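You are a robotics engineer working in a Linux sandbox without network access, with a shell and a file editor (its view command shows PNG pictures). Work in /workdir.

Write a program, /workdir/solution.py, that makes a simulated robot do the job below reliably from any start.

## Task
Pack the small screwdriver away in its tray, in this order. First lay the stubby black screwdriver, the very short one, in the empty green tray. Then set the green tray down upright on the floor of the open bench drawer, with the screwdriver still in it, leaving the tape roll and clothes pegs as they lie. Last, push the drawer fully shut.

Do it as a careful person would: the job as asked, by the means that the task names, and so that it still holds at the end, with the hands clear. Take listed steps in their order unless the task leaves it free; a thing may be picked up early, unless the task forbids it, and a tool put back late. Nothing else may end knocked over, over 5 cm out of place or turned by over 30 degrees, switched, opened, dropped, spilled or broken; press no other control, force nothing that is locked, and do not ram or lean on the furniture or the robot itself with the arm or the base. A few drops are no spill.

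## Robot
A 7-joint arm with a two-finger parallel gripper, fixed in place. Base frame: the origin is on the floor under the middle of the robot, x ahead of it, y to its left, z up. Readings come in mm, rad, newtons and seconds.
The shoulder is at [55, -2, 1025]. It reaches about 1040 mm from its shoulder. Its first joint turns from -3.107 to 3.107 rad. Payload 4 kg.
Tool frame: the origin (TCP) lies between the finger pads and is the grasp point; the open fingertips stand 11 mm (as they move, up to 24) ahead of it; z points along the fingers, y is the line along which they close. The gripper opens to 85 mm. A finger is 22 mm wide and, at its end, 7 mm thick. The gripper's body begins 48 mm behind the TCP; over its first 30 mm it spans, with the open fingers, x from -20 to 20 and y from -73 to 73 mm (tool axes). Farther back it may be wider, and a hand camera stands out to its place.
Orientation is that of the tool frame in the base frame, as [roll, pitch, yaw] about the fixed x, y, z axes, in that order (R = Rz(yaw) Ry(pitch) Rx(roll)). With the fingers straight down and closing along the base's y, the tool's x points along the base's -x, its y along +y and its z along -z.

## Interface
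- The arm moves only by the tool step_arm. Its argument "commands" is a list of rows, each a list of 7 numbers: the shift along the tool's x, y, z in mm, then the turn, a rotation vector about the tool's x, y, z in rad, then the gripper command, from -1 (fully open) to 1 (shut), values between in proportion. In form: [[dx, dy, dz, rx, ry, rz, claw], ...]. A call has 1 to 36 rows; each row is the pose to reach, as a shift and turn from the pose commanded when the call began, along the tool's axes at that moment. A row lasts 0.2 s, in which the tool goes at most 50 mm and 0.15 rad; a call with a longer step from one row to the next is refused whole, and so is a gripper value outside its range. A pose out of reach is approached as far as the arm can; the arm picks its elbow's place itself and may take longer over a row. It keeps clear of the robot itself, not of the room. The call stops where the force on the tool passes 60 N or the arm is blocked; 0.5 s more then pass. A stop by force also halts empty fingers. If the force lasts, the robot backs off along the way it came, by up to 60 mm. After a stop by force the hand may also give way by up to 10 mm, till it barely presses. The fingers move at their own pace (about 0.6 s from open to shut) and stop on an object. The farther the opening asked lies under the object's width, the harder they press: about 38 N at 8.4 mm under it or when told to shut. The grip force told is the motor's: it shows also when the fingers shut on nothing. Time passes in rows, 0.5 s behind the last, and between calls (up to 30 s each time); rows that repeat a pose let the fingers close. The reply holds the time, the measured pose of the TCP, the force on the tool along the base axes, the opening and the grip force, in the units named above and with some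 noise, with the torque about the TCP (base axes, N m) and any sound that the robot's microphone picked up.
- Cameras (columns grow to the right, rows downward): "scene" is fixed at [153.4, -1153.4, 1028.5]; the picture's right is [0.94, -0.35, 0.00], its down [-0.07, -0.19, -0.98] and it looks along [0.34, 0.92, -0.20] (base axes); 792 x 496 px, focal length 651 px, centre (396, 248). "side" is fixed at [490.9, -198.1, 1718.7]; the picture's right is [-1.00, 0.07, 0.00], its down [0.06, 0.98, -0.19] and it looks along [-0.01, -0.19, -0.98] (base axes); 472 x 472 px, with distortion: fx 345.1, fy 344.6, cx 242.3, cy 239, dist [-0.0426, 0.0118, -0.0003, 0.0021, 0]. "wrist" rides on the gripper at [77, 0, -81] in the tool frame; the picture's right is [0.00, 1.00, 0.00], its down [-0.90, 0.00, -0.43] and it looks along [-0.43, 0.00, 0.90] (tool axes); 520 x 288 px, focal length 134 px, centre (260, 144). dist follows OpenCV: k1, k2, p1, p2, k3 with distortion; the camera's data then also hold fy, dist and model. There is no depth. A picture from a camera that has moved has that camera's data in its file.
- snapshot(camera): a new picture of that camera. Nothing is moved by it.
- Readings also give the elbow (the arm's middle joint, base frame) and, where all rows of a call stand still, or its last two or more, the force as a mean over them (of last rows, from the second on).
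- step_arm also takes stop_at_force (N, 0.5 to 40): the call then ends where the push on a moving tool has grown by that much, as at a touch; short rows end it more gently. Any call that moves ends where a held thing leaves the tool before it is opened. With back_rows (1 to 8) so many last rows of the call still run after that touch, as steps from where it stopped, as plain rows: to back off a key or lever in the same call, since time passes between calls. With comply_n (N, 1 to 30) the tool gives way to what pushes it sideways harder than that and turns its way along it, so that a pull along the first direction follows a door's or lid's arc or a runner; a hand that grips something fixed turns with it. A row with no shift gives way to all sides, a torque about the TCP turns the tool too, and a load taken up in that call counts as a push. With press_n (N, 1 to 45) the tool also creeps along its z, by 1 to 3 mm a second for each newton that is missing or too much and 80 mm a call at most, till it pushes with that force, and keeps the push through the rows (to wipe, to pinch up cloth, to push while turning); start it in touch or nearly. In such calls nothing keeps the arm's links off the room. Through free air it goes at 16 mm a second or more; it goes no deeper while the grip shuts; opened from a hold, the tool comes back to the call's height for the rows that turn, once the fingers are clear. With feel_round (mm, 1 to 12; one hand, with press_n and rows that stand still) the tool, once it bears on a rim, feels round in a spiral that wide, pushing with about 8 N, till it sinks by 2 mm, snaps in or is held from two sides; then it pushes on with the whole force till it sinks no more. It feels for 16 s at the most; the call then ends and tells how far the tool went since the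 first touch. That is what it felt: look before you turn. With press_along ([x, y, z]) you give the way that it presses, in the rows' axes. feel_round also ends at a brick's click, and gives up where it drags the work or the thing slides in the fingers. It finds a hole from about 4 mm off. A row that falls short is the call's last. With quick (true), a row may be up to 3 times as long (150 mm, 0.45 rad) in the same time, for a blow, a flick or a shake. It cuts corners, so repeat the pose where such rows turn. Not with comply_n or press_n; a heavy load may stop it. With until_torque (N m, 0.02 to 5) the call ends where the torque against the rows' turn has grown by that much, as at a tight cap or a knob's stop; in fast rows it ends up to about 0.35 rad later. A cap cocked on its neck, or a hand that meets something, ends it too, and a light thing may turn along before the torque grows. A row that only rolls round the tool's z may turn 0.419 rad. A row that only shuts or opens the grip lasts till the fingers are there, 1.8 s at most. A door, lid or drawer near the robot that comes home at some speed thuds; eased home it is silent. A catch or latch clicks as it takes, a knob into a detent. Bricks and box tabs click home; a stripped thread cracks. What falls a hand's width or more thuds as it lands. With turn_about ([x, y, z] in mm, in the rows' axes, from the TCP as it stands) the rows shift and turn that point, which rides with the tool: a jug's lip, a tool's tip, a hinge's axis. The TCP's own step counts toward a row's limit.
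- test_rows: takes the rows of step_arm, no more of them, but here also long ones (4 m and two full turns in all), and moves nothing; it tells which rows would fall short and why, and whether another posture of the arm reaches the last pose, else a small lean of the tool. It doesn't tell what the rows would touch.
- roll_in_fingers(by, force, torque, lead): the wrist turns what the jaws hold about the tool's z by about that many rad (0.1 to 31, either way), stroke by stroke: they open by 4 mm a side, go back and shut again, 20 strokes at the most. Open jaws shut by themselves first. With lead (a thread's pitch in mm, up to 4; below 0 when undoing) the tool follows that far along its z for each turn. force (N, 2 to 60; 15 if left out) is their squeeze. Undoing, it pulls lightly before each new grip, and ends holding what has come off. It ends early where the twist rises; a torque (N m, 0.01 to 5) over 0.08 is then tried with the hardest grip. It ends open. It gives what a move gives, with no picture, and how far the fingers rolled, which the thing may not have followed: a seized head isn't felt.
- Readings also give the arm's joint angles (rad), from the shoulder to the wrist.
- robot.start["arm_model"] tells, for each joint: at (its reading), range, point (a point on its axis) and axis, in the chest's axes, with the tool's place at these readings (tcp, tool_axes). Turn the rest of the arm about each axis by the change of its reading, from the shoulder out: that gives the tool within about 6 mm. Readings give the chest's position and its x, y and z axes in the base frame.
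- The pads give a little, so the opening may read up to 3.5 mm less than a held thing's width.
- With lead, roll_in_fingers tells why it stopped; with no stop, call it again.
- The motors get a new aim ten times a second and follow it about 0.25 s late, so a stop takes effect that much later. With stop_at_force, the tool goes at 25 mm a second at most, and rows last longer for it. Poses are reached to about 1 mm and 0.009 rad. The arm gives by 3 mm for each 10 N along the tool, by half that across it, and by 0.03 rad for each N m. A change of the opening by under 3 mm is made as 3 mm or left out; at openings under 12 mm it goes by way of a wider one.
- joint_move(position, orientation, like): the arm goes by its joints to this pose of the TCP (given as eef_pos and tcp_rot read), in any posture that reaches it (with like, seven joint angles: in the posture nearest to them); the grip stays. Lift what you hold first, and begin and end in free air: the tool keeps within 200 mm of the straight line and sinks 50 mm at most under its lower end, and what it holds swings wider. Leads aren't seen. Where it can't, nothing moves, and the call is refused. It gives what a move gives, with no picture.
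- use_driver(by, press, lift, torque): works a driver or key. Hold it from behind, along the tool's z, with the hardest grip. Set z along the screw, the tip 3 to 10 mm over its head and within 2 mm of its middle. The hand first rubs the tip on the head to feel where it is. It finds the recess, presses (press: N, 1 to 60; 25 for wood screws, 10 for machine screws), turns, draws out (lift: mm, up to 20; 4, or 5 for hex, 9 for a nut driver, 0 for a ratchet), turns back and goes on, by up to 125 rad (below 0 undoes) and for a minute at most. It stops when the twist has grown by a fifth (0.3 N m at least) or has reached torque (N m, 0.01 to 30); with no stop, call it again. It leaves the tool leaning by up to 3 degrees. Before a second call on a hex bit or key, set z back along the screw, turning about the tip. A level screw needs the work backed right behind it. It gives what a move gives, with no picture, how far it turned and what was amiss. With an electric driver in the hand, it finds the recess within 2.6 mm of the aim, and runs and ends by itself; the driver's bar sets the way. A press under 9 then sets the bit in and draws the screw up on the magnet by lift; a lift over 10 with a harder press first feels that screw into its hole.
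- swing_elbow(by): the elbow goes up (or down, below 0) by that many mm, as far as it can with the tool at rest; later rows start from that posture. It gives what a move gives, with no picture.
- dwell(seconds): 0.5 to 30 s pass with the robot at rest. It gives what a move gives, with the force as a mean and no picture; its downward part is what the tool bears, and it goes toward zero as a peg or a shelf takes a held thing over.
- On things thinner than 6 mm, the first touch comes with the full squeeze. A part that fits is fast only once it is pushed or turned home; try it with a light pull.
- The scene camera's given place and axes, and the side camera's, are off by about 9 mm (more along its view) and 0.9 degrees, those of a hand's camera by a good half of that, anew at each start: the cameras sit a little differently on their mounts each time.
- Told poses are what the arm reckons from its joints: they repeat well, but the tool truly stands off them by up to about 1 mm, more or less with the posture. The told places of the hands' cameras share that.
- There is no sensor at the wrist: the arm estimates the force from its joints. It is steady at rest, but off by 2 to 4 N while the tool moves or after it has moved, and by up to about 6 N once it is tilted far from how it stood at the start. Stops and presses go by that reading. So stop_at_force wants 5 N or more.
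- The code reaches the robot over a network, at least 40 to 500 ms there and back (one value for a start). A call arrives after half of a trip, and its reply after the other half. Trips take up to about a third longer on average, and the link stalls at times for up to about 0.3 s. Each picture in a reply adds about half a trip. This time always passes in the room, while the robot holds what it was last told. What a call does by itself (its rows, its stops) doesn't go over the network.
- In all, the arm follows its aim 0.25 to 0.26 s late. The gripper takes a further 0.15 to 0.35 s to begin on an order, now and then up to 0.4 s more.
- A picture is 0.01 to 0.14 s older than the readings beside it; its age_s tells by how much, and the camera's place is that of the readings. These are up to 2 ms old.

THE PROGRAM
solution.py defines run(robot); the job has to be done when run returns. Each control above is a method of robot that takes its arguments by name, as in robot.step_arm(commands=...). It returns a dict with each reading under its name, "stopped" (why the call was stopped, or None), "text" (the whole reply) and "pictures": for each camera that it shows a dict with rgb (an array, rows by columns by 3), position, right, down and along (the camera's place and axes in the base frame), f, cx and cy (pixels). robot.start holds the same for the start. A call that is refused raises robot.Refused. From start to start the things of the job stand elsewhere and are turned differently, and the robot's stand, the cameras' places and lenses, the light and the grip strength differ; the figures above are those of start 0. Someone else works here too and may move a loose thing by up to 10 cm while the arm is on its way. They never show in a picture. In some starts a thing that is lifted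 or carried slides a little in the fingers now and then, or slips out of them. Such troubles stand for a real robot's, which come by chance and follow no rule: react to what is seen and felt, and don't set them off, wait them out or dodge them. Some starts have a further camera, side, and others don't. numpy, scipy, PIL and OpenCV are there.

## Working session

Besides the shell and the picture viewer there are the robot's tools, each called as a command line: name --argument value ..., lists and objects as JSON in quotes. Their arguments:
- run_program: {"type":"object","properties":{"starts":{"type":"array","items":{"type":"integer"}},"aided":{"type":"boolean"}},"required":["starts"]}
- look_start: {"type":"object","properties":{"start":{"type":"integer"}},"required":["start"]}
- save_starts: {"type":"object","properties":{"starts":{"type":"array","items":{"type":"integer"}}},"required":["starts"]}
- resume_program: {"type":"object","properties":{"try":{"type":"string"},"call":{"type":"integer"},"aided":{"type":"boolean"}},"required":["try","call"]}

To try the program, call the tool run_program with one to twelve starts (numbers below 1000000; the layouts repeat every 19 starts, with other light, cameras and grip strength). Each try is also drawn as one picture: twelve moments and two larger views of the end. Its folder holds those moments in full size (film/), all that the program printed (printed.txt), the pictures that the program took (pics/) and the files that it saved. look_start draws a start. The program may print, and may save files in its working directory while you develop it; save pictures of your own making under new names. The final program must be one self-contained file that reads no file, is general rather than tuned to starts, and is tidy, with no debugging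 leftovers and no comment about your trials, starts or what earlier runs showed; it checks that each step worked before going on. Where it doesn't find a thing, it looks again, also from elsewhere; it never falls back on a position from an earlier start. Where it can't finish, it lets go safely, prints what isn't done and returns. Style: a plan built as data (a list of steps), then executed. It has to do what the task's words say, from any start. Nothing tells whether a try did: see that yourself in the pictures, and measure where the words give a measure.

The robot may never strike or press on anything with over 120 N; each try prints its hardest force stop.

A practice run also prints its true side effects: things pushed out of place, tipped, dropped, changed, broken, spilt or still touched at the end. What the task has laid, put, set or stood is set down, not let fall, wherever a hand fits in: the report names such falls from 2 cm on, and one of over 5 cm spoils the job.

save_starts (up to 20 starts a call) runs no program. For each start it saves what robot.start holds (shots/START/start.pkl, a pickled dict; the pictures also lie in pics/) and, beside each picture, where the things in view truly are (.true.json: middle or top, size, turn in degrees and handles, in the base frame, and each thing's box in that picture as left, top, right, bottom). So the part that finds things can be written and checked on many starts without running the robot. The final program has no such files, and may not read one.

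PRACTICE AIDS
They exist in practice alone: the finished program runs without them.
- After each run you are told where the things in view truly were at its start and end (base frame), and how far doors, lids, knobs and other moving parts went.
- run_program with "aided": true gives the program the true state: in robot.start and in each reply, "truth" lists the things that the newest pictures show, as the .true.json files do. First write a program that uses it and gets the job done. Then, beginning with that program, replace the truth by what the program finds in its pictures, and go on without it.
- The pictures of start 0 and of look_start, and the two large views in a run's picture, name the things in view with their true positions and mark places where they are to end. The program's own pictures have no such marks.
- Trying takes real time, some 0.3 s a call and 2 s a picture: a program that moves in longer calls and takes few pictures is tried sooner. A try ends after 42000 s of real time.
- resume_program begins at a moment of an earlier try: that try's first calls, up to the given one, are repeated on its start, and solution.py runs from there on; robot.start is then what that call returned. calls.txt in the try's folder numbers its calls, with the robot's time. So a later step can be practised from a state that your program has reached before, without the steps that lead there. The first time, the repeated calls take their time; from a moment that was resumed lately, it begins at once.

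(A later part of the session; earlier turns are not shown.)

```bash
cd /workdir && cat src/30*.py src/40*.py src/45*.py
```

```text
# ---------------------------------------------------------------- the arm

class Arm:
    """Moves the hand along smooth paths and knows what it can reach."""

    ROW_TIME, ROWS_PER_CALL = 0.2, 36
    EASY_REACH, FULL_REACH, NEAREST = 650.0, 724.0, 290.0
    WRIST_TURN = 2.6

    def __init__(self, robot):
        self.robot = robot
        self.state = robot.start
        self.opening = FULL_OPENING
        model = robot.start["arm_model"]
        joints = np.array(model["point"])
        self.shoulder = np.array(robot.start["chest position"]) + [*joints[0, :2], joints[1, 2]]
        self.hand_length = np.linalg.norm(joints[5] - model["tcp"])

    @property
    def pose(self):
        roll, pitch, yaw = self.state["tcp_rot"]
        return frame(*self.state["eef_pos"], yaw, pitch, roll)

    @property
    def width(self):
        return self.state["width"]

    def wrist(self, poses):
        """The wrist's centre, counted from the shoulder."""
        return poses[..., :3, 3] - self.hand_length * poses[..., :3, 2] - self.shoulder

    def bearing(self, points):
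        return np.arctan2(points[..., 1] - self.shoulder[1], points[..., 0] - self.shoulder[0])

    def strain(self, poses):
        """A cost that grows towards the ends of the arm's range and is infinite beyond them."""
        wrist = self.wrist(poses)
        stretch = np.linalg.norm(wrist, axis=-1)
        twist = np.abs(wrap(heading_of(poses) - np.arctan2(wrist[..., 1], wrist[..., 0])))
        cost = (np.maximum(stretch - self.EASY_REACH, 0) / (self.FULL_REACH - self.EASY_REACH)) ** 3
        cost = 2 * cost + shortfall(self.WRIST_TURN - twist, 0.8)
        return np.where((stretch < self.FULL_REACH) & (stretch > self.NEAREST) & (twist < self.WRIST_TURN), cost, np.inf)

    def twisted(self):
        """Whether the shoulder is turned over, the elbow far to one side or the last joint wound up."""
        joints = self.state["joint angles"]
        return joints[1] < 0 or abs(joints[2]) > 0.8 or abs(joints[6]) > self.WRIST_TURN - 0.05

    def untwist(self):
        """Goes by the joints into the posture with the elbow up and the camera outward, rising if it has to."""
        bearing = float(self.bearing(self.pose[:3, 3]))
        for height in (0, 80, 160):
            with suppress(self.robot.Refused):
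                self.state = self.robot.joint_move(position=raised(self.pose, height)[:3, 3].tolist(), orientation=[np.pi, 0.0, bearing],
                                                   like=[bearing, 0.35, 0.0, 1.6, 0.0, 1.2, 0.0])
                return
        raise Setback("its joints find no way there")

    def between(self, start, goal, shares):
        """Poses on the straight way from start to goal, the hand turning round the side its joints allow."""
        ends = []
        for pose in (start, goal):
            yaw, pitch, roll = Rotation.from_matrix(pose[:3, :3]).as_euler("ZYX")
            wrist = self.wrist(pose)
            bearing = np.arctan2(wrist[1], wrist[0])
            ends.append([*pose[:3, 3], bearing + wrap(yaw - bearing), pitch, np.pi + wrap(roll - np.pi)])
        first, last = np.array(ends)
        if np.linalg.norm(last[:3] - first[:3]) < 200 and abs(wrap(last[3] - first[3])) < 0.2:
            last[3] = first[3] + wrap(last[3] - first[3])
        return frame(*(first + np.outer(shares, last - first)).T)

    def rows(self, poses):
        local = np.linalg.inv(self.pose) @ poses
        turns = Rotation.from_matrix(local[:, :3, :3]).as_rotvec()
        claw = np.full(len(poses), 1 - 2 * self.opening / FULL_OPENING)
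        return np.c_[local[:, :3, 3], turns, claw].tolist()

    def send(self, poses, **options):
        self.state = self.robot.step_arm(commands=self.rows(poses), **options)
        return self.state["stopped"]

    def path(self, goal, speed, spin, eased):
        start = self.pose
        sample = self.between(start, goal, np.linspace(0, 1, 13))
        turn = Rotation.from_matrix(np.swapaxes(sample[:-1, :3, :3], 1, 2) @ sample[1:, :3, :3]).magnitude().max() * 12
        seconds = max(np.linalg.norm(goal[:3, 3] - start[:3, 3]) / speed, turn / spin)
        count = max(int(np.ceil(seconds * (1.5 if eased else 1) / self.ROW_TIME)), 1)
        shares = np.arange(1, count + 1) / count
        return self.between(start, goal, shares ** 2 * (3 - 2 * shares) if eased else shares)

    def run(self, path, **options):
        """Follows the path, call by call; returns why it stopped early, or None."""
        begin = 0
        while begin < len(path):
            piece = path[begin:begin + self.ROWS_PER_CALL]
            turns = Rotation.from_matrix(self.pose[:3, :3].T @ piece[:, :3, :3]).magnitude()
            if turns.max() > 2.0:
                piece = piece[:np.argmax(turns > 2.0)]
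            stopped = self.send(piece, **options)
            if stopped:
                return stopped
            begin += len(piece)
        return None

    def move(self, goal, speed=200.0, spin=0.6):
        """A move through free air."""
        stopped = self.run(self.path(goal, speed, spin, eased=True))
        if stopped:
            raise Setback(f"a move ended early ({stopped.split(';')[0]})")

    def feel(self, goal, speed=25.0, force=8.0):
        """A slow move that ends at a touch; returns why it ended early, or None."""
        return self.run(self.path(goal, speed, 0.3, eased=False), stop_at_force=force)

    def grip(self, opening):
        self.opening = float(opening)
        self.send(np.stack([self.pose] * 3))


# ---------------------------------------------------------------- choosing grips and places

DRIVER_OPENING, DRIVER_RELEASE = 52.0, 44.0
RIM_OPENING = 22.0
TIP_GAP = 3.0
PUSH_RUN_UP = 25.0
STAND = Block(np.eye(4), (190, 190), 900)
LOOKING_DOWN = hand_frame(-35, 0, -106, pitch=np.radians(25.4))


def plan_look(arm, station, obstacles):
    """The pose of the hand in which its camera looks down from the station, or from as near it as is easy."""
    back, turn = grid(np.arange(-100, 501, 20), np.radians((0, -20, 20, -40, 40, -60, 60)))
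    bearing = arm.bearing(station[:3, 3])
    poses = frame(-back * np.cos(bearing), -back * np.sin(bearing)) @ station @ frame(yaw=turn) @ LOOKING_DOWN
    gap = clearance(poses, hand_balls(FULL_OPENING), obstacles)
    return poses[np.argmin(arm.strain(poses) + np.abs(back) / 60 + (turn / 0.5) ** 2 + 5 * shortfall(gap, 25))]


def plan_route(arm, goal, balls, obstacles):
    """The stops of the most direct way to the goal that keeps the balls off the obstacles."""
    start = arm.pose
    routes = [[goal], [frame(*0.4 * (goal[:3, 3] - start[:3, 3])) @ start, goal]]
    routes += [[*(raised(pose, max(BENCH_Z + height - pose[2, 3], 0)) for pose in (start, goal)), goal] for height in (50, 110, 170)]
    costs = []
    for rank, stops in enumerate(routes):
        poses = np.concatenate([arm.between(first, last, np.linspace(0, 1, 30)) for first, last in zip([start, *stops], stops)])
        costs.append(0.05 * rank + shortfall(clearance(poses, balls, obstacles).min(), 15) + 0.3 * np.isinf(arm.strain(poses)).any())
    return routes[np.argmin(costs)]


def driver_grips():
    """Ways to take the handle from above, in the screwdriver's frame, with their costs."""
    side, skew, pitch, roll = grid((0, np.pi), np.radians((0, -10, 10, -20, 20)), np.radians(np.arange(-20, 56, 5)),
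                                   np.radians((0, -6, 6, -12, 12, -17, 17, -22, 22)))
    axes = frame(yaw=skew, roll=roll) @ hand_frame(heading=side, pitch=pitch)
    corners = np.vstack([fingertip_corners(DRIVER_OPENING), fingertip_corners(2 * HANDLE_FLAT)])
    lowest = apply(axes, corners)[..., 2].min(-1)
    depth = (HANDLE_FLAT - TIP_GAP + lowest) / -axes[:, 2, 2]
    cost = (np.abs(pitch - 0.15) / 0.7) ** 2 + (pitch < 0) * 0.2 + (roll / 0.17) ** 2 + (skew / 0.12) ** 2 + (side > 0) * 0.3
    return axes @ frame(z=depth), cost


def seated_grip(driver, hand):
    """The hand's pose in the frame of a screwdriver that the closing jaws have turned parallel to themselves."""
    grip = np.linalg.inv(driver) @ hand
    return frame(yaw=np.arctan(grip[0, 1] / grip[1, 1])) @ grip


def driver_berths(tray):
    """Ways for the screwdriver to lie in the tray, with their costs."""
    side, skew, roll = grid((0, np.pi), np.radians((0, -8, 8, -16, 16, -24, 24, -32, 32)), np.radians((0, -8, 8, -16, 16, -24, 24)))
    middle = (TIP_X - HANDLE_HALF) / 2
    berths = tray @ frame(z=TRAY_WALL + HANDLE_FLAT, yaw=side + skew, roll=roll) @ frame(x=-middle + 2 * np.abs(skew) / 0.14)
    cost = (skew / 0.35) ** 2 + (roll / 0.35) ** 2
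    return berths, cost + 4 * shortfall(clearance(berths, DRIVER_BALLS, tray_walls(tray)), 12)


def plan_lay(arm, grip, tray, fixtures, clutter):
    """The best pose of the hand for laying down a screwdriver held with this grip, and its cost."""
    berths, cost = driver_berths(tray)
    poses = berths @ grip
    lowest = apply(poses, fingertip_corners(DRIVER_RELEASE))[..., 2].min(-1)
    lift = np.maximum(tray[2, 3] + TRAY_WALL + 1.0 - lowest, 0)
    poses = raised(poses, lift)
    cost = cost + (lift / 3) ** 2 + arm.strain(poses) + arm.strain(raised(poses, 40))
    usable = np.flatnonzero(np.isfinite(cost))
    if not len(usable):
        return None, np.inf
    poses, cost, balls = poses[usable], cost[usable], hand_balls(DRIVER_RELEASE)
    gap = clearance(poses, balls, [*tray_walls(tray), *fixtures])
    cost = np.where(gap > 1.5, cost, np.inf) + 4 * shortfall(gap, 9) + shortfall(clearance(poses, balls, clutter), 20)
    return poses[cost.argmin()], cost.min()


def best_pair(poses, cost, follow_up, tries=40):
    """The first-stage pose whose own cost plus that of its best follow-up is least."""
    best, least = None, np.inf
    for index in np.argsort(cost)[:tries]:
        if cost[index] >= least:
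            break
        total = cost[index] + follow_up(poses[index])
        if total < least:
            best, least = poses[index], total
    return best, least


def plan_driver_pick(arm, driver, obstacles, clutter, follow_up):
    """The pose of the hand for picking the screwdriver so that it can be laid down again."""
    grips, cost = driver_grips()
    poses = driver @ grips
    balls = np.vstack([hand_balls(DRIVER_OPENING), finger_balls(DRIVER_RELEASE)])
    support = Block(driver, (500, 500), driver[2, 3] - HANDLE_FLAT)
    gap = clearance(poses, balls, obstacles)
    room = clearance(poses, body_balls(DRIVER_OPENING), [support])
    cost = cost + arm.strain(poses) + arm.strain(raised(poses, 45)) + 3 * shortfall(gap, 10) + shortfall(room, 20)
    cost = np.where((gap > 0) & (room > 4), cost + shortfall(clearance(poses, balls, clutter), 20), np.inf)
    return best_pair(poses, cost, lambda pose: follow_up(seated_grip(driver, pose)), tries=200)


def rim_grips():
    """Ways to pinch a wall of the tray, in the tray's frame, with their costs."""
    wall, along, side, pitch = grid(np.arange(4), (0, -0.2, 0.2, -0.4, 0.4, -0.6, 0.6), (0, np.pi), np.radians(np.arange(-20, 51, 5)))
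    short = wall % 2
    walls = frame(yaw=wall * np.pi / 2) @ frame(x=along * (TRAY_HALF[short] - 8), y=TRAY_HALF[1 - short] - TRAY_WALL / 2)
    axes = hand_frame(heading=side, pitch=pitch) @ frame(z=10 - tip_reach(0))
    lowest = apply(axes, fingertip_corners(10))[..., 2].min(-1)
    cost = (np.abs(pitch - 0.15) / 0.7) ** 2 + (pitch < 0) * 0.2 + (along / 0.6) ** 2 + 0.5 * short
    return walls @ raised(axes, TRAY_WALL + TIP_GAP - lowest), cost


def plain_grip(tray, hand):
    return np.linalg.inv(tray) @ hand


def tray_spots(drawer, contents):
    """Free places for the tray on the drawer's floor, with their costs."""
    x, y, yaw = grid(np.arange(WALL_FRONT + 55, drawer.edge - 54, 10), np.arange(-210, 211, 14), np.radians(np.arange(0, 360, 15)))
    spots = drawer.pose @ frame(x, y, DRAWER_FLOOR_Z, yaw)
    gap = clearance(spots, TRAY_BALLS, [drawer.bench(), *drawer.walls(), *contents])
    for block in contents:
        inside = np.abs(apply(np.linalg.inv(spots), block.pose[None, :3, 3])[:, 0, :2]) < TRAY_HALF
        gap[inside.all(-1)] = 0
    cost = 5 * shortfall(gap, 40) + 0.2 * np.sin(2 * yaw) ** 2
    return spots[gap > 8], cost[gap > 8]


def plan_stow(arm, grip, drawer, contents, spots):
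    """The best pose of the hand for setting down a tray held with this grip, and its cost."""
    poses = spots[0] @ grip
    cost = spots[1] + arm.strain(poses) + arm.strain(raised(poses, BENCH_Z - DRAWER_FLOOR_Z + 30))
    usable = np.flatnonzero(np.isfinite(cost))
    if not len(usable):
        return None, np.inf
    poses, cost = poses[usable], cost[usable]
    gap = clearance(poses, hand_balls(RIM_OPENING), [drawer.bench(), *drawer.walls(), *contents])
    cost = np.where(gap > 6, cost, np.inf) + 5 * shortfall(gap, 30)
    return poses[cost.argmin()], cost.min()


def plan_tray_pick(arm, tray, load, obstacles, clutter, follow_up):
    """The pose of the hand for pinching the tray's wall, clear of what lies in it."""
    grips, cost = rim_grips()
    poses = tray @ grips
    balls = hand_balls(RIM_OPENING)
    support = Block(tray, (500, 500), tray[2, 3])
    gap = clearance(poses, balls, [*load, *obstacles])
    room = clearance(poses, body_balls(RIM_OPENING), [support, *tray_walls(tray)])
    cost = cost + arm.strain(poses) + arm.strain(raised(poses, 40)) + 4 * shortfall(gap, 7) + shortfall(room, 15)
    cost = np.where((gap > -2) & (room > 3), cost + shortfall(clearance(poses, balls, clutter), 20), np.inf)
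    return best_pair(poses, cost, lambda pose: follow_up(plain_grip(tray, pose)))


def plan_aside(arm, tray, driver, top, clutter):
    """A place on the bench top, near the tray's own, in which it leaves room round the screwdriver."""
    x, y = grid(*[np.arange(-70, 71, 10)] * 2)
    spots = frame(x, y) @ tray
    margin = (apply(np.linalg.inv(top.corner) @ spots, TRAY_HULL)[..., :2] - (0, 60)).min((1, 2))
    cost = (4 * shortfall(gap_to_tray(spots, driver, DRIVER_BALLS), 45) + 4 * shortfall(margin, 15)
            + 4 * shortfall(clearance(spots, TRAY_BALLS, clutter), 20)
            + np.hypot(x, y) / 200 + np.linalg.norm(spots[:, :3, 3] - arm.shoulder, axis=-1) / 300)
    return spots[cost.argmin()]


def plan_push(arm, drawer):
    """The pose in which the shut fingertips meet the drawer's face beside its handle."""
    y, heading, pitch = grid((-190, -150, -110, 110, 150, 190), np.radians((0, -15, 15, -30, 30)), np.radians((30, 35, 40, 45, 50)))
    axes = hand_frame(heading=heading, pitch=pitch)
    corners = apply(axes, fingertip_corners(0))
    lead = corners[np.arange(len(y)), corners[..., 0].argmax(-1)]
    local = frame(-lead[:, 0], y - lead[:, 1], PUSH_Z - lead[:, 2]) @ axes
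    travel = drawer.edge + BENCH_OVERHANG
    before, above, home = (drawer.pose @ frame(x, 0, z) @ local for x, z in ((-PUSH_RUN_UP, 0), (-PUSH_RUN_UP, 150), (travel, 0)))
    gap = np.minimum(clearance(home, body_balls(0), [drawer.bench()]), clearance(before, hand_balls(0), [STAND]))
    fold = np.linalg.norm(arm.wrist(above), axis=-1)
    cost = (arm.strain(before) + arm.strain(above) + arm.strain(home) + 3 * shortfall(gap, 15) + 3 * shortfall(fold - arm.NEAREST, 120)
            + (y / 250) ** 2 + (heading / 0.6) ** 2 + ((pitch - 0.7) / 0.3) ** 2)
    cost = np.where(gap > 3, cost, np.inf)
    return drawer.pose @ local[cost.argmin()], cost.min()


# ---------------------------------------------------------------- what the robot knows

class Thing:
    """One of the two things to be moved: how it is handled, and where it was last seen."""

    def __init__(self, kind, balls, opening, release, widths, slack, lift):
        self.kind, self.name, self.balls = kind, kind.name, balls
        self.opening, self.release, self.widths = opening, release, widths
        self.slack, self.lift = slack, lift
        self.pose = None

    def solids(self, pose):
        return [apply(pose, cue.hull) for cue in self.kind.cues]

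    def shift_from(self, pose):
        return mismatch(pose, self.pose, self.balls[:, :3])


class Scene:
    """The drawer, the two things and what else lies about, as far as they have been seen."""

    def __init__(self):
        self.drawer = None
        self.clutter = self.contents = self.spots = None
        self.tray = Thing(TRAY, TRAY_BALLS, RIM_OPENING, RIM_OPENING, widths=(1, 6), slack=4.5, lift=20)
        self.driver = Thing(DRIVER, DRIVER_BALLS, DRIVER_OPENING, DRIVER_RELEASE, widths=(24, 38), slack=10, lift=42)

    def top(self):
        return Field(self.drawer.pose @ frame(self.drawer.edge, -450, BENCH_Z), (650, 1350))

    def floor(self):
        return Field(self.drawer.pose @ frame(WALL_FRONT + 6, 6 - WALL_INNER, DRAWER_FLOOR_Z), (self.drawer.edge - 6, 2 * WALL_INNER - 12))

    def vantages(self):
        """Places for the camera over the bench top and over the drawer."""
        places = ((45, 60, 340), (45, -150, 240), (45, 300, 240), (-170, -120, 200), (-170, 120, 200))
        return [self.drawer.pose @ frame(self.drawer.edge + x, y, BENCH_Z + z) for x, y, z in places]

    def fixtures(self, thing):
        """What the hand must not touch, besides the support, while it works at a thing."""
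        return [self.drawer.bench(), *self.drawer.walls(), *self.contents] if self.in_drawer(thing) else []

    def obstacles(self, held):
        """What the hand must keep off on its ways."""
        blocks = [STAND, *(self.contents or ()), *(self.clutter or ())]
        if self.drawer:
            blocks += [self.drawer.bench(), *self.drawer.walls()]
        if self.tray.pose is not None and held is not self.tray:
            blocks += tray_walls(self.tray.pose)
        if self.driver.pose is not None and held is None:
            blocks += driver_blocks(self.driver.pose)
        return blocks

    def located(self):
        return self.tray.pose is not None and self.driver.pose is not None

    def packed(self):
        return self.located() and lies_in(self.driver.pose, self.tray.pose)

    def crowded(self):
        """Whether the screwdriver lies so close beside the tray on the bench that no finger fits between them."""
        if not self.located() or self.in_drawer(self.tray) or self.in_drawer(self.driver):
            return False
        poses = self.tray.pose, self.driver.pose
        return gap_to_tray(*poses, DRIVER_BALLS) > -6 and gap_to_tray(*poses, HANDLE_FLANKS) < 16

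    @staticmethod
    def in_drawer(thing):
        return thing.pose is not None and thing.pose[2, 3] < WALL_TOP_Z

    def put(self, thing, pose):
        """Notes a thing's new place; a screwdriver in the tray goes along with it."""
        if thing is self.tray and self.packed():
            self.driver.pose = pose @ np.linalg.inv(thing.pose) @ self.driver.pose
        thing.pose = pose

    def sight(self, thing, view):
        """The best sighting of a thing near its last place, on the bench top or on the drawer's floor."""
        sightings = [] if thing.pose is None else [fit_thing(view, thing.kind, thing.pose, 8.0)]
        for field in (self.top(), self.floor()):
            sightings += [found for found in search(view, thing.kind, blobs(view, thing.kind, field, 3)) if lies_on(found.pose, field)]
        return max(sightings, key=merit, default=Sighting(None, 0.0, 0.0))

    def see(self, thing, view):
        """Updates a thing's place if the picture shows it clearly; returns whether it does."""
        pose = self.see_tray(view) if thing is self.tray else self.see_driver(view)
        if pose is not None:
            self.put(thing, pose)
        return pose is not None

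    def has_moved(self, thing, view):
        """Whether the picture shows a thing in another place, which fits clearly better than its last one."""
        pose, kinds = (self.see_tray(view), [TRAY]) if thing is self.tray else (self.see_driver(view), [DRIVER, PACKED])
        if pose is None or thing.shift_from(pose) < 8:
            return False
        new, last = (max(judge(view, kind, place).match for kind in kinds) for place in (pose, thing.pose))
        return new > last + 0.15

    def see_tray(self, view):
        pose, match, seen = self.sight(self.tray, view)
        if match < 0.68 or seen < 0.35:
            return None
        reversed_ends = self.tray.pose is not None and pose[:3, 0] @ self.tray.pose[:3, 0] < 0
        return pose @ frame(yaw=np.pi * reversed_ends)

    def see_driver(self, view):
        """Looks in the tray first; a sighting where the screwdriver is expected needs to be less clear."""
        if self.tray.pose is not None:
            pose, match, seen = search_tray(view, self.tray.pose)
            if seen > 0.6 and match > (0.42 if lies_in(pose, self.tray.pose) else 0.55):
                return pose
        pose, match, seen = self.sight(self.driver, view)
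        if seen < 0.6:
            return None
        unmoved = self.driver.pose is not None and self.driver.shift_from(pose) < 10
        return pose if match > (0.35 if unmoved else 0.57) else None

    def solids(self):
        return [solid for thing in (self.tray, self.driver) for solid in thing.solids(thing.pose)]

    def scan_bench(self, view):
        top = self.top()
        self.clutter = find_obstacles(view, top._replace(corner=top.corner @ frame(14)), 85, self.solids())

    def scan_drawer(self, view):
        self.contents = find_obstacles(view, self.floor(), 26, self.solids())
        self.spots = tray_spots(self.drawer, self.contents)
```

```bash
cd /workdir && cat src/50*.py; cat build.sh; ls dev runs/028_start2027/pics | head -120
```

```text
# ---------------------------------------------------------------- the job

Hold = namedtuple("Hold", "thing grip origin")
Hold.__doc__ = "What the hand holds, the hand's pose in that thing's frame, and the hand's pose when it took it."


class Job:
    """The steps of the job and the moves that they share."""

    HOVER = 42.0

    def __init__(self, robot):
        self.arm = Arm(robot)
        self.eye = Eye(robot, self.arm)
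        self.scene = Scene()
        self.first_view = self.eye.view(robot.start["pictures"]["wrist"])
        self.drawer_picture = None
        self.hold = None
        self.untwisted = not self.arm.twisted()
        self.set_in = self.pushed = self.shut = False

    def holds(self, thing):
        return self.hold is not None and self.hold.thing is thing

    def laid(self):
        return self.scene.packed() and not self.holds(self.scene.driver)

    def stowed(self):
        return self.set_in and self.scene.in_drawer(self.scene.tray)

    # ---- moving

    def check_hold(self):
        if self.hold and self.arm.width < 1:
            thing, self.hold = self.hold.thing, None
            raise Setback(f"the {thing.name} has slipped out of the fingers")

    def obstacles(self):
        return self.scene.obstacles(self.hold and self.hold.thing)

    def travel(self, goal):
        """Goes to the goal round the furniture; more gently with something in the hand."""
        balls, pace = hand_balls(self.arm.opening), (200.0, 0.6)
        if self.hold:
            load = self.hold.thing.balls
            balls, pace = np.vstack([balls, np.c_[apply(np.linalg.inv(self.hold.grip), load[:, :3]), load[:, 3]]]), (120.0, 0.45)
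        for stop in plan_route(self.arm, goal, balls, self.obstacles()):
            if mismatch(stop, self.arm.pose, balls[:, :3]) > 1.5:
                self.arm.move(stop, *pace)
                self.check_hold()
        if mismatch(goal, self.arm.pose, balls[:, :3]) > 25:
            raise Setback("the arm fell short of its aim")

    def rise(self):
        """Goes straight up till the hand is clear of the bench and the drawer."""
        self.arm.move(raised(self.arm.pose, max(BENCH_Z + 65 - self.arm.pose[2, 3], 10)), speed=100)

    def descend(self, goal, slack=4.5):
        """Goes down to the goal by feel; a touch that twice holds it off by more than the slack is a setback."""
        for near_enough in (4.5, slack):
            self.arm.feel(goal)
            self.check_hold()
            if np.linalg.norm(self.arm.pose[:3, 3] - goal[:3, 3]) < near_enough:
                return
        raise Setback("the hand met something on its way down")

    def release(self):
        opening, self.hold = self.hold.thing.release, None
        self.arm.grip(opening)
        self.rise()

    def set_down(self, goal):
        """Lowers the held thing till its support takes it over, lets go and rises."""
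        self.descend(raised(goal, 8))
        self.arm.feel(raised(goal, -8), speed=6, force=6)
        self.check_hold()
        self.scene.put(self.hold.thing, goal @ np.linalg.inv(self.hold.grip))
        self.release()

    # ---- looking

    def look(self):
        """A view from where the hand is, with what it holds blanked out."""
        return self.eye.look(self.hold.thing.solids(np.linalg.inv(self.hold.grip)) if self.hold else ())

    def look_from(self, station):
        self.travel(plan_look(self.arm, station, self.obstacles()))
        return self.look()

    def find(self, *things):
        """Looks for things from close above their last places, then from all round, till each has been seen."""
        near = [frame(*thing.pose[:2, 3], BENCH_Z + 210, self.arm.bearing(thing.pose[:3, 3])) @ frame(-50)
                for thing in things if thing.pose is not None]
        missing = list(things)
        for station in near + self.scene.vantages():
            view = self.look_from(station)
            while missing and self.scene.see(missing[0], view):
                del missing[0]
            if not missing:
                return
        missing[0].pose = None
        raise Setback(f"the {missing[0].name} is nowhere to be seen")

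    def follow_slide(self):
        """Corrects the grip if the picture shows that the held thing has slid in the fingers."""
        thing, grip, _ = self.hold
        view = self.eye.look()
        pose, match, seen = fit_held(view, thing.kind, grip)
        if match > 0.7 and seen > 0.3 and mismatch(pose, view.hand @ np.linalg.inv(grip), thing.balls[:, :3]) > 7:
            self.hold = self.hold._replace(grip=np.linalg.inv(pose) @ view.hand)

    # ---- picking

    def hover(self, thing, plan):
        """Brings the hand over the pose planned at a thing, planning anew while the thing is not where it was."""
        for _ in range(5):
            expected, (goal, _) = thing.pose, plan()
            if goal is None:
                raise Setback(f"the hand cannot get at the {thing.name}")
            self.travel(raised(goal, self.HOVER))
            if not self.scene.see(thing, self.look()):
                self.find(thing)
            elif thing.shift_from(expected) < 10:
                goal = thing.pose @ np.linalg.inv(expected) @ goal
                self.travel(raised(goal, self.HOVER))
                return goal
        raise Setback(f"the {thing.name} is never where it was seen")

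    def pick(self, thing, plan, grip_of):
        """Takes a thing and lifts it a little, checking before, at and after the grip that it is there."""
        self.arm.opening = thing.opening
        goal = self.hover(thing, plan)
        self.descend(goal, thing.slack)
        goal = raised(goal, self.arm.pose[2, 3] - goal[2, 3])
        if self.scene.has_moved(thing, self.look()):
            raise Setback(f"the {thing.name} has moved")
        self.arm.grip(0)
        if not thing.widths[0] < self.arm.width < thing.widths[1]:
            self.arm.grip(thing.opening)
            raise Setback(f"the fingers did not close on the {thing.name}")
        self.hold = Hold(thing, grip_of(thing.pose, goal), goal)
        self.arm.move(raised(goal, thing.lift), speed=60)
        self.check_hold()

    def lay_plan(self, grip):
        scene = self.scene
        return plan_lay(self.arm, grip, scene.tray.pose, scene.fixtures(scene.tray), scene.clutter)

    def stow_plan(self, grip):
        scene = self.scene
        return plan_stow(self.arm, grip, scene.drawer, scene.contents, scene.spots)

    # ---- the steps

    def untwist_arm(self):
        self.arm.untwist()
        self.untwisted = not self.arm.twisted()

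    def find_drawer(self):
        """Looks round, then from above the likeliest place, till a look from there bears it out."""
        views = [self.first_view]
        start = self.first_view.hand[:3, 3]
        for turn in (0.0, -0.7, 0.7):
            views.append(self.look_from(frame(yaw=turn) @ frame(*start, self.arm.bearing(start)) @ frame(35, 0, 106)))
            guess, score = spot_drawer([views[0], views[-1]])
            for _ in range(3):
                if score < 0.5:
                    break
                views.append(self.look_from(guess.vantage()))
                guess, score = spot_drawer(views[-1:])
                x, y, _ = apply(np.linalg.inv(guess.pose), [views[-1].position])[0]
                if score > 0.65 and 15 < x < 130 and abs(y) < 120:
                    self.eye.mount_error = find_mount_error(views)
                    pose, contrast = fit_drawer(self.eye.view(views[-1].picture), guess)
                    if contrast > 0.3:
                        self.scene.drawer, self.drawer_picture = guess._replace(pose=pose), views[-1].picture
                        return
        raise Setback("no open drawer is to be seen")

    def survey_bench(self):
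        """Finds the bench's edge, the two things, and what else lies on the bench and in the drawer."""
        scene = self.scene
        view = self.look_from(scene.vantages()[0])
        drawer, contrast = fit_bench_edge(view, scene.drawer.pose)
        if contrast < 0.25:
            scene.drawer = None
            raise Setback("the edge of the bench does not show")
        self.eye.tint, scene.drawer = view.tint, drawer
        if not (scene.see(scene.tray, view) and scene.see(scene.driver, view)):
            self.locate()
        scene.scan_bench(view)
        scene.scan_drawer(self.eye.view(self.drawer_picture))

    def locate(self):
        self.find(self.scene.tray, self.scene.driver)

    def make_room(self):
        """Sets the tray down a little farther from the screwdriver."""
        scene, tray = self.scene, self.scene.tray
        spot = plan_aside(self.arm, tray.pose, scene.driver.pose, scene.top(), scene.clutter)
        self.pick(tray, lambda: plan_tray_pick(
            self.arm, tray.pose, driver_blocks(scene.driver.pose), [], scene.clutter,
            lambda grip: self.arm.strain(raised(spot @ grip, tray.lift))), plain_grip)
        self.travel(raised(spot @ self.hold.grip, tray.lift))
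        self.set_down(spot @ self.hold.grip)
        self.locate()

    def pick_driver(self):
        scene, self.set_in = self.scene, False
        self.pick(scene.driver, lambda: plan_driver_pick(
            self.arm, scene.driver.pose, tray_walls(scene.tray.pose) + scene.fixtures(scene.driver), scene.clutter,
            lambda grip: self.lay_plan(grip)[1]), seated_grip)

    def lay_driver(self):
        self.set_down(self.hover(self.scene.tray, lambda: self.lay_plan(self.hold.grip)))
        self.locate()

    def pick_tray(self):
        """A tray that has fallen into the drawer is taken again too, unless the hand cannot get at it."""
        scene = self.scene

        def plan():
            return plan_tray_pick(self.arm, scene.tray.pose, driver_blocks(scene.driver.pose), scene.fixtures(scene.tray),
                                  scene.clutter, lambda grip: self.stow_plan(grip)[1])

        self.set_in = scene.in_drawer(scene.tray) and plan()[0] is None
        if not self.set_in:
            self.pick(scene.tray, plan, plain_grip)

    def stow_tray(self):
        tray = self.scene.tray
        self.follow_slide()
        goal, _ = self.stow_plan(self.hold.grip)
        if goal is None:
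            raise Setback("there is no room for the tray in the drawer")
        spot = goal @ np.linalg.inv(self.hold.grip)
        self.travel(raised(goal, tray.pose[2, 3] + tray.lift - DRAWER_FLOOR_Z))
        self.descend(raised(goal, 30))
        self.follow_slide()
        self.set_down(spot @ self.hold.grip)
        self.set_in = True
        self.locate()

    def shut_drawer(self):
        """Pushes the face with the shut fingertips, creeps the last of the way and presses till it gives no more."""
        arm, drawer = self.arm, self.scene.drawer
        touch, cost = plan_push(arm, drawer)
        if not np.isfinite(cost):
            raise Setback("the drawer's face is out of reach")
        inward, home = drawer.pose[:3, 0], drawer.edge + BENCH_OVERHANG

        def pushed_by(depth):
            return frame(*depth * inward) @ touch

        def depth():
            return (arm.pose[:3, 3] - touch[:3, 3]) @ inward

        arm.opening = 0.0
        self.travel(raised(pushed_by(-PUSH_RUN_UP), 150))
        self.descend(pushed_by(-PUSH_RUN_UP))
        self.pushed = True
        arm.feel(pushed_by(home - 15), force=40)
        for speed, force in ((3, 15), (5, 30), (10, 40)):
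            before = depth()
            felt_home = arm.feel(pushed_by(home + 25), speed, force) is not None and depth() > home - 12
            if felt_home and depth() - before < 1.5:
                break
        arm.move(pushed_by(max(depth() - 100, -PUSH_RUN_UP)), speed=100)
        self.rise()
        self.shut = felt_home and not juts_out(self.look_from(drawer.pose @ frame(drawer.edge + 20, 0, BENCH_Z + 280)), drawer)

    # ---- setbacks

    def let_go(self):
        """Empties the hand, setting what it holds back where it came from, and lifts it clear."""
        with suppress(Setback):
            self.check_hold()
            if self.hold:
                self.travel(raised(self.hold.origin, self.hold.thing.lift))
        if self.hold:
            self.arm.feel(raised(self.arm.pose, -200), speed=12, force=6)
            self.release()
        else:
            self.rise()

    def regroup(self):
        """After a setback: empties the hand and, unless the drawer has been pushed, looks at everything anew."""
        self.let_go()
        if self.scene.contents is not None and not self.pushed:
            self.locate()
            self.scene.scan_drawer(self.look_from(self.scene.drawer.vantage()))


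# ---------------------------------------------------------------- the plan

Step = namedtuple("Step", "aim act done")

PLAN = [
    Step("bring the arm into its working posture", Job.untwist_arm, lambda job: job.untwisted),
    Step("find the open drawer", Job.find_drawer, lambda job: job.scene.drawer is not None),
    Step("survey the bench", Job.survey_bench, lambda job: job.scene.contents is not None),
    Step("locate the tray and the screwdriver", Job.locate, lambda job: job.scene.located()),
    Step("make room beside the screwdriver", Job.make_room, lambda job: job.hold is not None or not job.scene.crowded()),
    Step("pick up the screwdriver", Job.pick_driver, lambda job: job.holds(job.scene.driver) or job.laid()),
    Step("lay the screwdriver in the tray", Job.lay_driver, Job.laid),
    Step("pick up the tray", Job.pick_tray, lambda job: job.holds(job.scene.tray) or job.stowed()),
    Step("set the tray down in the drawer", Job.stow_tray, Job.stowed),
    Step("push the drawer shut", Job.shut_drawer, lambda job: job.shut),
]
ATTEMPTS = 8


def run(robot):
    """Always does the first step whose aim is not met, so that a setback leads back as far as it must."""
    job, attempts = Job(robot), Counter()
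    setbacks = (Setback, robot.Refused)
    while True:
        open_steps = [step for step in PLAN if not step.done(job)]
        if not open_steps:
            print("Done: the screwdriver is in the tray, the tray is in the drawer and the drawer is shut.")
            return
        step = open_steps[0]
        attempts[step.aim] += 1
        if attempts[step.aim] > ATTEMPTS:
            with suppress(*setbacks):
                job.let_go()
            print("Not done: " + "; ".join(step.aim for step in open_steps) + ".")
            return
        try:
            step.act(job)
        except setbacks as setback:
            print(f"Could not {step.aim}: {setback}.")
            with suppress(*setbacks):
                job.regroup()
#!/bin/sh
cd /workdir
cat src/[1-5]*.py > solution.py
[ "$1" = dev ] && cat dev/hook.py >> solution.py
python3 -c "import solution" && wc -l solution.py
dev:
a.png
aided_job.py
alog.py
b.png
common.py
false.pkl
fk.py
hook.py
inject.py
lib.py
look1.py
mkinject.py
mont.py
plantest.py
plantest2.py
runset.py
scene0.png
scene1.png
scene2.png
show1.py
side0.png
side1.png
src_v21
summ.py
t_adj.py
t_adj2.py
t_bright.py
t_col.py
t_dims.py
t_dir.py
t_dir2.py
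t_dr2.py
t_dr3.py
t_drawer.py
t_drop.py
t_empty.py
t_empty2.py
t_false.py
t_fit.py
t_floor.py
t_gain.py
t_hand.py
t_handle.py
t_held.py
t_last.py
t_light.py
t_mount.py
t_pole.py
t_search.py
t_shift.py
t_spot2.py
t_spotfail.py
t_trayhull.py
t_true.py
tri.py
truemount.pkl
v.png
v1011.py
vlog.py
wire.py
wrist.png

runs/028_start2027/pics:
000_scene.json
000_scene.png
000_side.json
000_side.png
000_wrist.json
000_wrist.png
004_wrist.json
004_wrist.png
007_wrist.json
007_wrist.png
009_wrist.json
009_wrist.png
012_wrist.json
012_wrist.png
014_wrist.json
014_wrist.png
019_wrist.json
019_wrist.png
024_wrist.json
024_wrist.png
027_wrist.json
027_wrist.png
029_wrist.json
029_wrist.png
031_wrist.json
031_wrist.png
034_wrist.json
034_wrist.png
036_wrist.json
036_wrist.png
040_wrist.json
040_wrist.png
059_wrist.json
059_wrist.png
061_wrist.json
061_wrist.png
064_wrist.json
064_wrist.png
067_wrist.json
067_wrist.png
074_wrist.json
074_wrist.png
088_wrist.json
088_wrist.png
090_wrist.json
090_wrist.png
093_wrist.json
093_wrist.png
096_wrist.json
096_wrist.png
102_wrist.json
102_wrist.png
104_wrist.json
104_wrist.png
107_wrist.json
107_wrist.png
```

```bash
cd /workdir && cat dev/hook.py && cat dev/vlog.py && cat dev/mont.py | head -30; python3 - <<'E'
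import json,glob,cv2,numpy as np
fs=sorted(glob.glob('runs/028_start2027/pics/*_wrist.json'))
ims=[]
for f in fs:
    j=json.load(open(f)); print(f[-14:], np.round(j['position']), np.round(j['along'],2), list(j.keys()) if f==fs[0] else '')
for f in fs[3:15]:
    im=cv2.imread(f[:-4]+'png'); cv2.putText(im,f[-14:-11],(5,20),0,0.7,(0,0,255),2); ims.append(im)
cv2.imwrite('dev/a.png',np.vstack([np.hstack(ims[i:i+3]) for i in range(0,12,3)]))
E
```

```text
# ======== dev hook (test builds only)
import pickle as _pickle, time as _time, traceback as _tb
np.set_printoptions(precision=1, suppress=True, linewidth=190)
_LOG, _TXT, _run = [], [], run
def _say(*a): _TXT.append(' '.join(str(x) for x in a))
def _p(pose):
    return None if pose is None else np.array([*pose[:3, 3], np.degrees(heading_of(pose))])
def _wrap(owner, name, after=None, before=None):
    f = getattr(owner, name) if not isinstance(owner, dict) else owner[name]
    def g(*a, **k):
        if before: before(*a, **k)
        r = f(*a, **k)
        if after: after(r, *a, **k)
        return r
    if isinstance(owner, dict): owner[name] = g
    else: setattr(owner, name, g)
def _sent(r, arm, poses, **o):
    s = arm.state
    extra = [k + ': ' + str(v) for k, v in s.items() if k.startswith('heard')]
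    _say(f"     t{s['clock']} n{len(poses)} at", arm.pose[:3, 3], 'err', arm.pose[:3, 3] - poses[-1][:3, 3], 'F', s['wrist_force'], 'w', s['width'], 'q', np.array(s['joint angles']), o or '', (r or '')[:75], extra or '')
_wrap(Arm, 'send', _sent)
def _look(self, load=()):
    r = self.robot.snapshot(camera='wrist'); v = self.view(r['pictures']['wrist'], load)
    tr = r.get('truth') or []
    _LOG.append(dict(pic=v.picture, truth=tr, pose=v.hand, width=v.opening, err=self.mount_error, tint=self.tint, load=load))
    _say(f'   LOOK {len(_LOG) - 1}', [(t['name'][:7], t['handles'][0] if t['name'][0] == 's' else t['centre'], t.get('yaw'), t.get('tilt')) for t in tr if t['name'] in ('stubby screwdriver', 'green parts tray')])
    return v
Eye.look = _look
_wrap(Scene, 'sight', lambda r, s, t, v: _say('   sight', t.name, _p(r.pose), f'{r.match:.2f} {r.seen:.2f}'))
G = globals()
_wrap(G, 'search_tray', lambda r, v, t: _say('   in tray', _p(r.pose), f'{r.match:.2f} {r.seen:.2f}', lies_in(r.pose, t)))
_wrap(G, 'fit_held', lambda r, v, k, g: _say('   held', _p(r.pose), f'{r.match:.2f} {r.seen:.2f} off {mismatch(r.pose, v.hand @ np.linalg.inv(g), TRAY_BALLS[:, :3]):.1f}'))
_wrap(G, 'spot_drawer', lambda r, v: _say('   spot', len(v), _p(r[0].pose), f'{r[1]:.2f}'))
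_wrap(G, 'fit_drawer', lambda r, v, g: _say('   drawer', _p(r[0]), f'{r[1]:.2f}'))
_wrap(G, 'fit_bench_edge', lambda r, v, g: _say('   edge', r[0].edge, f'{r[1]:.2f}', 'cam', apply(np.linalg.inv(g), [v.position])[0]))
_wrap(G, 'find_mount_error', lambda r, v: _say('   mount', r))
_wrap(G, 'juts_out', lambda r, v, d: _say('   juts', r))
_wrap(G, 'find_obstacles', lambda r, v, f, h, k: _say('   obstacles', h, len(r), [((np.linalg.inv(f.corner) @ b.pose)[:2, 3].round().tolist(), np.round(b.half).tolist()) for b in r] if h < 50 else ''))
_wrap(G, 'plan_route', lambda r, *a: len(r) > 1 and _say('   route', len(r)))
for _n in ('plan_driver_pick', 'plan_tray_pick', 'plan_push'):
    _wrap(G, _n, lambda r, *a, _n=_n: _say('  ', _n, _p(r[0]), f'{r[1]:.2f}'))
for _n in ('regroup', 'let_go', 'find'):
    _wrap(Job, _n, before=lambda *a, _n=_n: _say('  >', _n))
def _step(s):
    def act(job):
        _say('STEP', s.aim, f'cpu {_time.process_time():.1f}')
        try: s.act(job)
        except Exception as e:
            _say('SETBACK', repr(e)); raise
    return s._replace(act=act)
PLAN[:] = [_step(s) for s in PLAN]
def run(robot):
    try: _run(robot)
    except Exception:
        _say(_tb.format_exc()); print('CRASH', _tb.format_exc()[-400:])
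    finally:
        _say(f'END cpu {_time.process_time():.1f}')
        _pickle.dump(_LOG, open('log.pkl', 'wb')); open('log.txt', 'w').write('\n'.join(_TXT) + '\n')
import pickle, sys, numpy as np, cv2
L=pickle.load(open(f'/workdir/runs/{sys.argv[1]}/log.pkl','rb'))
ims=[cv2.resize(L[int(i)]['pic']['rgb'][20:230,130:390],None,fx=2,fy=2,interpolation=cv2.INTER_CUBIC) for i in sys.argv[2:]]
cv2.imwrite('/workdir/dev/v.png',np.hstack(ims)[...,::-1])
import sys,cv2,numpy as np
def mont(ims,cols,labels=None):
    h=max(i.shape[0] for i in ims);w=max(i.shape[1] for i in ims)
    rows=(len(ims)+cols-1)//cols
    M=np.zeros((rows*h,cols*w,3),np.uint8)
    for k,i in enumerate(ims):
        r,c=divmod(k,cols); M[r*h:r*h+i.shape[0],c*w:c*w+i.shape[1]]=i
        if labels: cv2.putText(M,str(labels[k]),(c*w+4,r*h+18),cv2.FONT_HERSHEY_SIMPLEX,0.6,(0,255,255),2)
    return M
000_wrist.json [ 432.  275. 1048.] [ 0.43 -0.   -0.9 ] ['position', 'right', 'down', 'along', 'f', 'cx', 'cy', 'age_s']
004_wrist.json [ 538.  294. 1072.] [-0. -0. -1.] 
007_wrist.json [ 481.  489. 1080.] [ 0.  0. -1.] 
009_wrist.json [ 354.  387. 1081.] [ 0. -0. -1.] 
012_wrist.json [ 310.  589. 1090.] [-0.   -0.01 -1.  ] 
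014_wrist.json [152. 693. 914.] [-0.   -0.27 -0.96] 
019_wrist.json [153. 690. 872.] [-0.   -0.26 -0.97] 
024_wrist.json [311. 650. 915.] [-0.18 -0.2  -0.96] 
027_wrist.json [358. 624. 916.] [-0.17 -0.21 -0.96] 
029_wrist.json [399. 593. 917.] [-0.15 -0.21 -0.96] 
031_wrist.json [351. 518. 961.] [ 0.   -0.01 -1.  ] 
034_wrist.json [ 310.  584. 1091.] [ 0. -0. -1.] 
036_wrist.json [520. 584. 991.] [ 0.01  0.   -1.  ] 
040_wrist.json [324. 458. 774.] [ 0.28  0.03 -0.96] 
059_wrist.json [399. 484. 961.] [-0.  0. -1.] 
061_wrist.json [ 368.  364. 1081.] [ 0. -0. -1.] 
064_wrist.json [143. 650. 930.] [-0.03  0.16 -0.99] 
067_wrist.json [144. 649. 890.] [-0.02  0.17 -0.99] 
074_wrist.json [431. 501. 784.] [ 0.01  0.17 -0.99] 
088_wrist.json [401. 476. 961.] [-0.  0. -1.] 
090_wrist.json [ 368.  364. 1080.] [ 0.01  0.   -1.  ] 
093_wrist.json [112. 612. 931.] [ 0.14  0.43 -0.89] 
096_wrist.json [114. 610. 890.] [ 0.13  0.43 -0.89] 
102_wrist.json [402. 473. 960.] [ 0.  0. -1.] 
104_wrist.json [ 369.  364. 1081.] [ 0. -0. -1.] 
107_wrist.json [139. 714. 889.] [-0.11 -0.57 -0.81] 
109_wrist.json [120. 572. 961.] [-0. -0. -1.] 
111_wrist.json [156. 622. 931.] [ 0.3   0.39 -0.87] 
115_wrist.json [155. 621. 889.] [ 0.29  0.4  -0.87] 
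121_wrist.json [410. 500. 789.] [ 0.16  0.41 -0.9 ] 
123_wrist.json [404. 474. 961.] [-0. -0. -1.] 
125_wrist.json [429. 482. 790.] [ 0.04  0.41 -0.91] 
128_wrist.json [391. 508. 785.] [ 0.31  0.39 -0.87] 
130_wrist.json [400. 479. 961.] [ 0.   -0.01 -1.  ] 
132_wrist.json [429. 482. 792.] [ 0.04  0.42 -0.91] 
135_wrist.json [411. 500. 789.] [ 0.14  0.41 -0.9 ] 
137_wrist.json [399. 478. 958.] [ 0.  0. -1.] 
144_wrist.json [408. 459. 960.] [ 0. -0. -1.] 
146_wrist.json [ 370.  364. 1080.] [-0.  0. -1.] 
150_wrist.json [412. 491. 960.] [ 0. -0. -1.] 
152_wrist.json [216. 657. 961.] [-0. -0. -1.] 
154_wrist.json [ 310.  583. 1090.] [-0.  0. -1.] 
159_wrist.json [413. 491. 960.] [ 0. -0. -1.] 
161_wrist.json [214. 655. 961.] [ 0.  0. -1.] 
163_wrist.json [ 312.  584. 1090.] [-0. -0. -1.] 
167_wrist.json [412. 491. 962.] [ 0. -0. -1.] 
170_wrist.json [215. 657. 961.] [-0.   -0.01 -1.  ] 
172_wrist.json [ 311.  583. 1090.] [-0. -0. -1.] 
174_wrist.json [ 370.  363. 1079.] [-0.  0. -1.] 
179_wrist.json [399. 418. 961.] [ 0. -0. -1.] 
181_wrist.json [ 370.  364. 1080.] [ 0. -0. -1.] 
```

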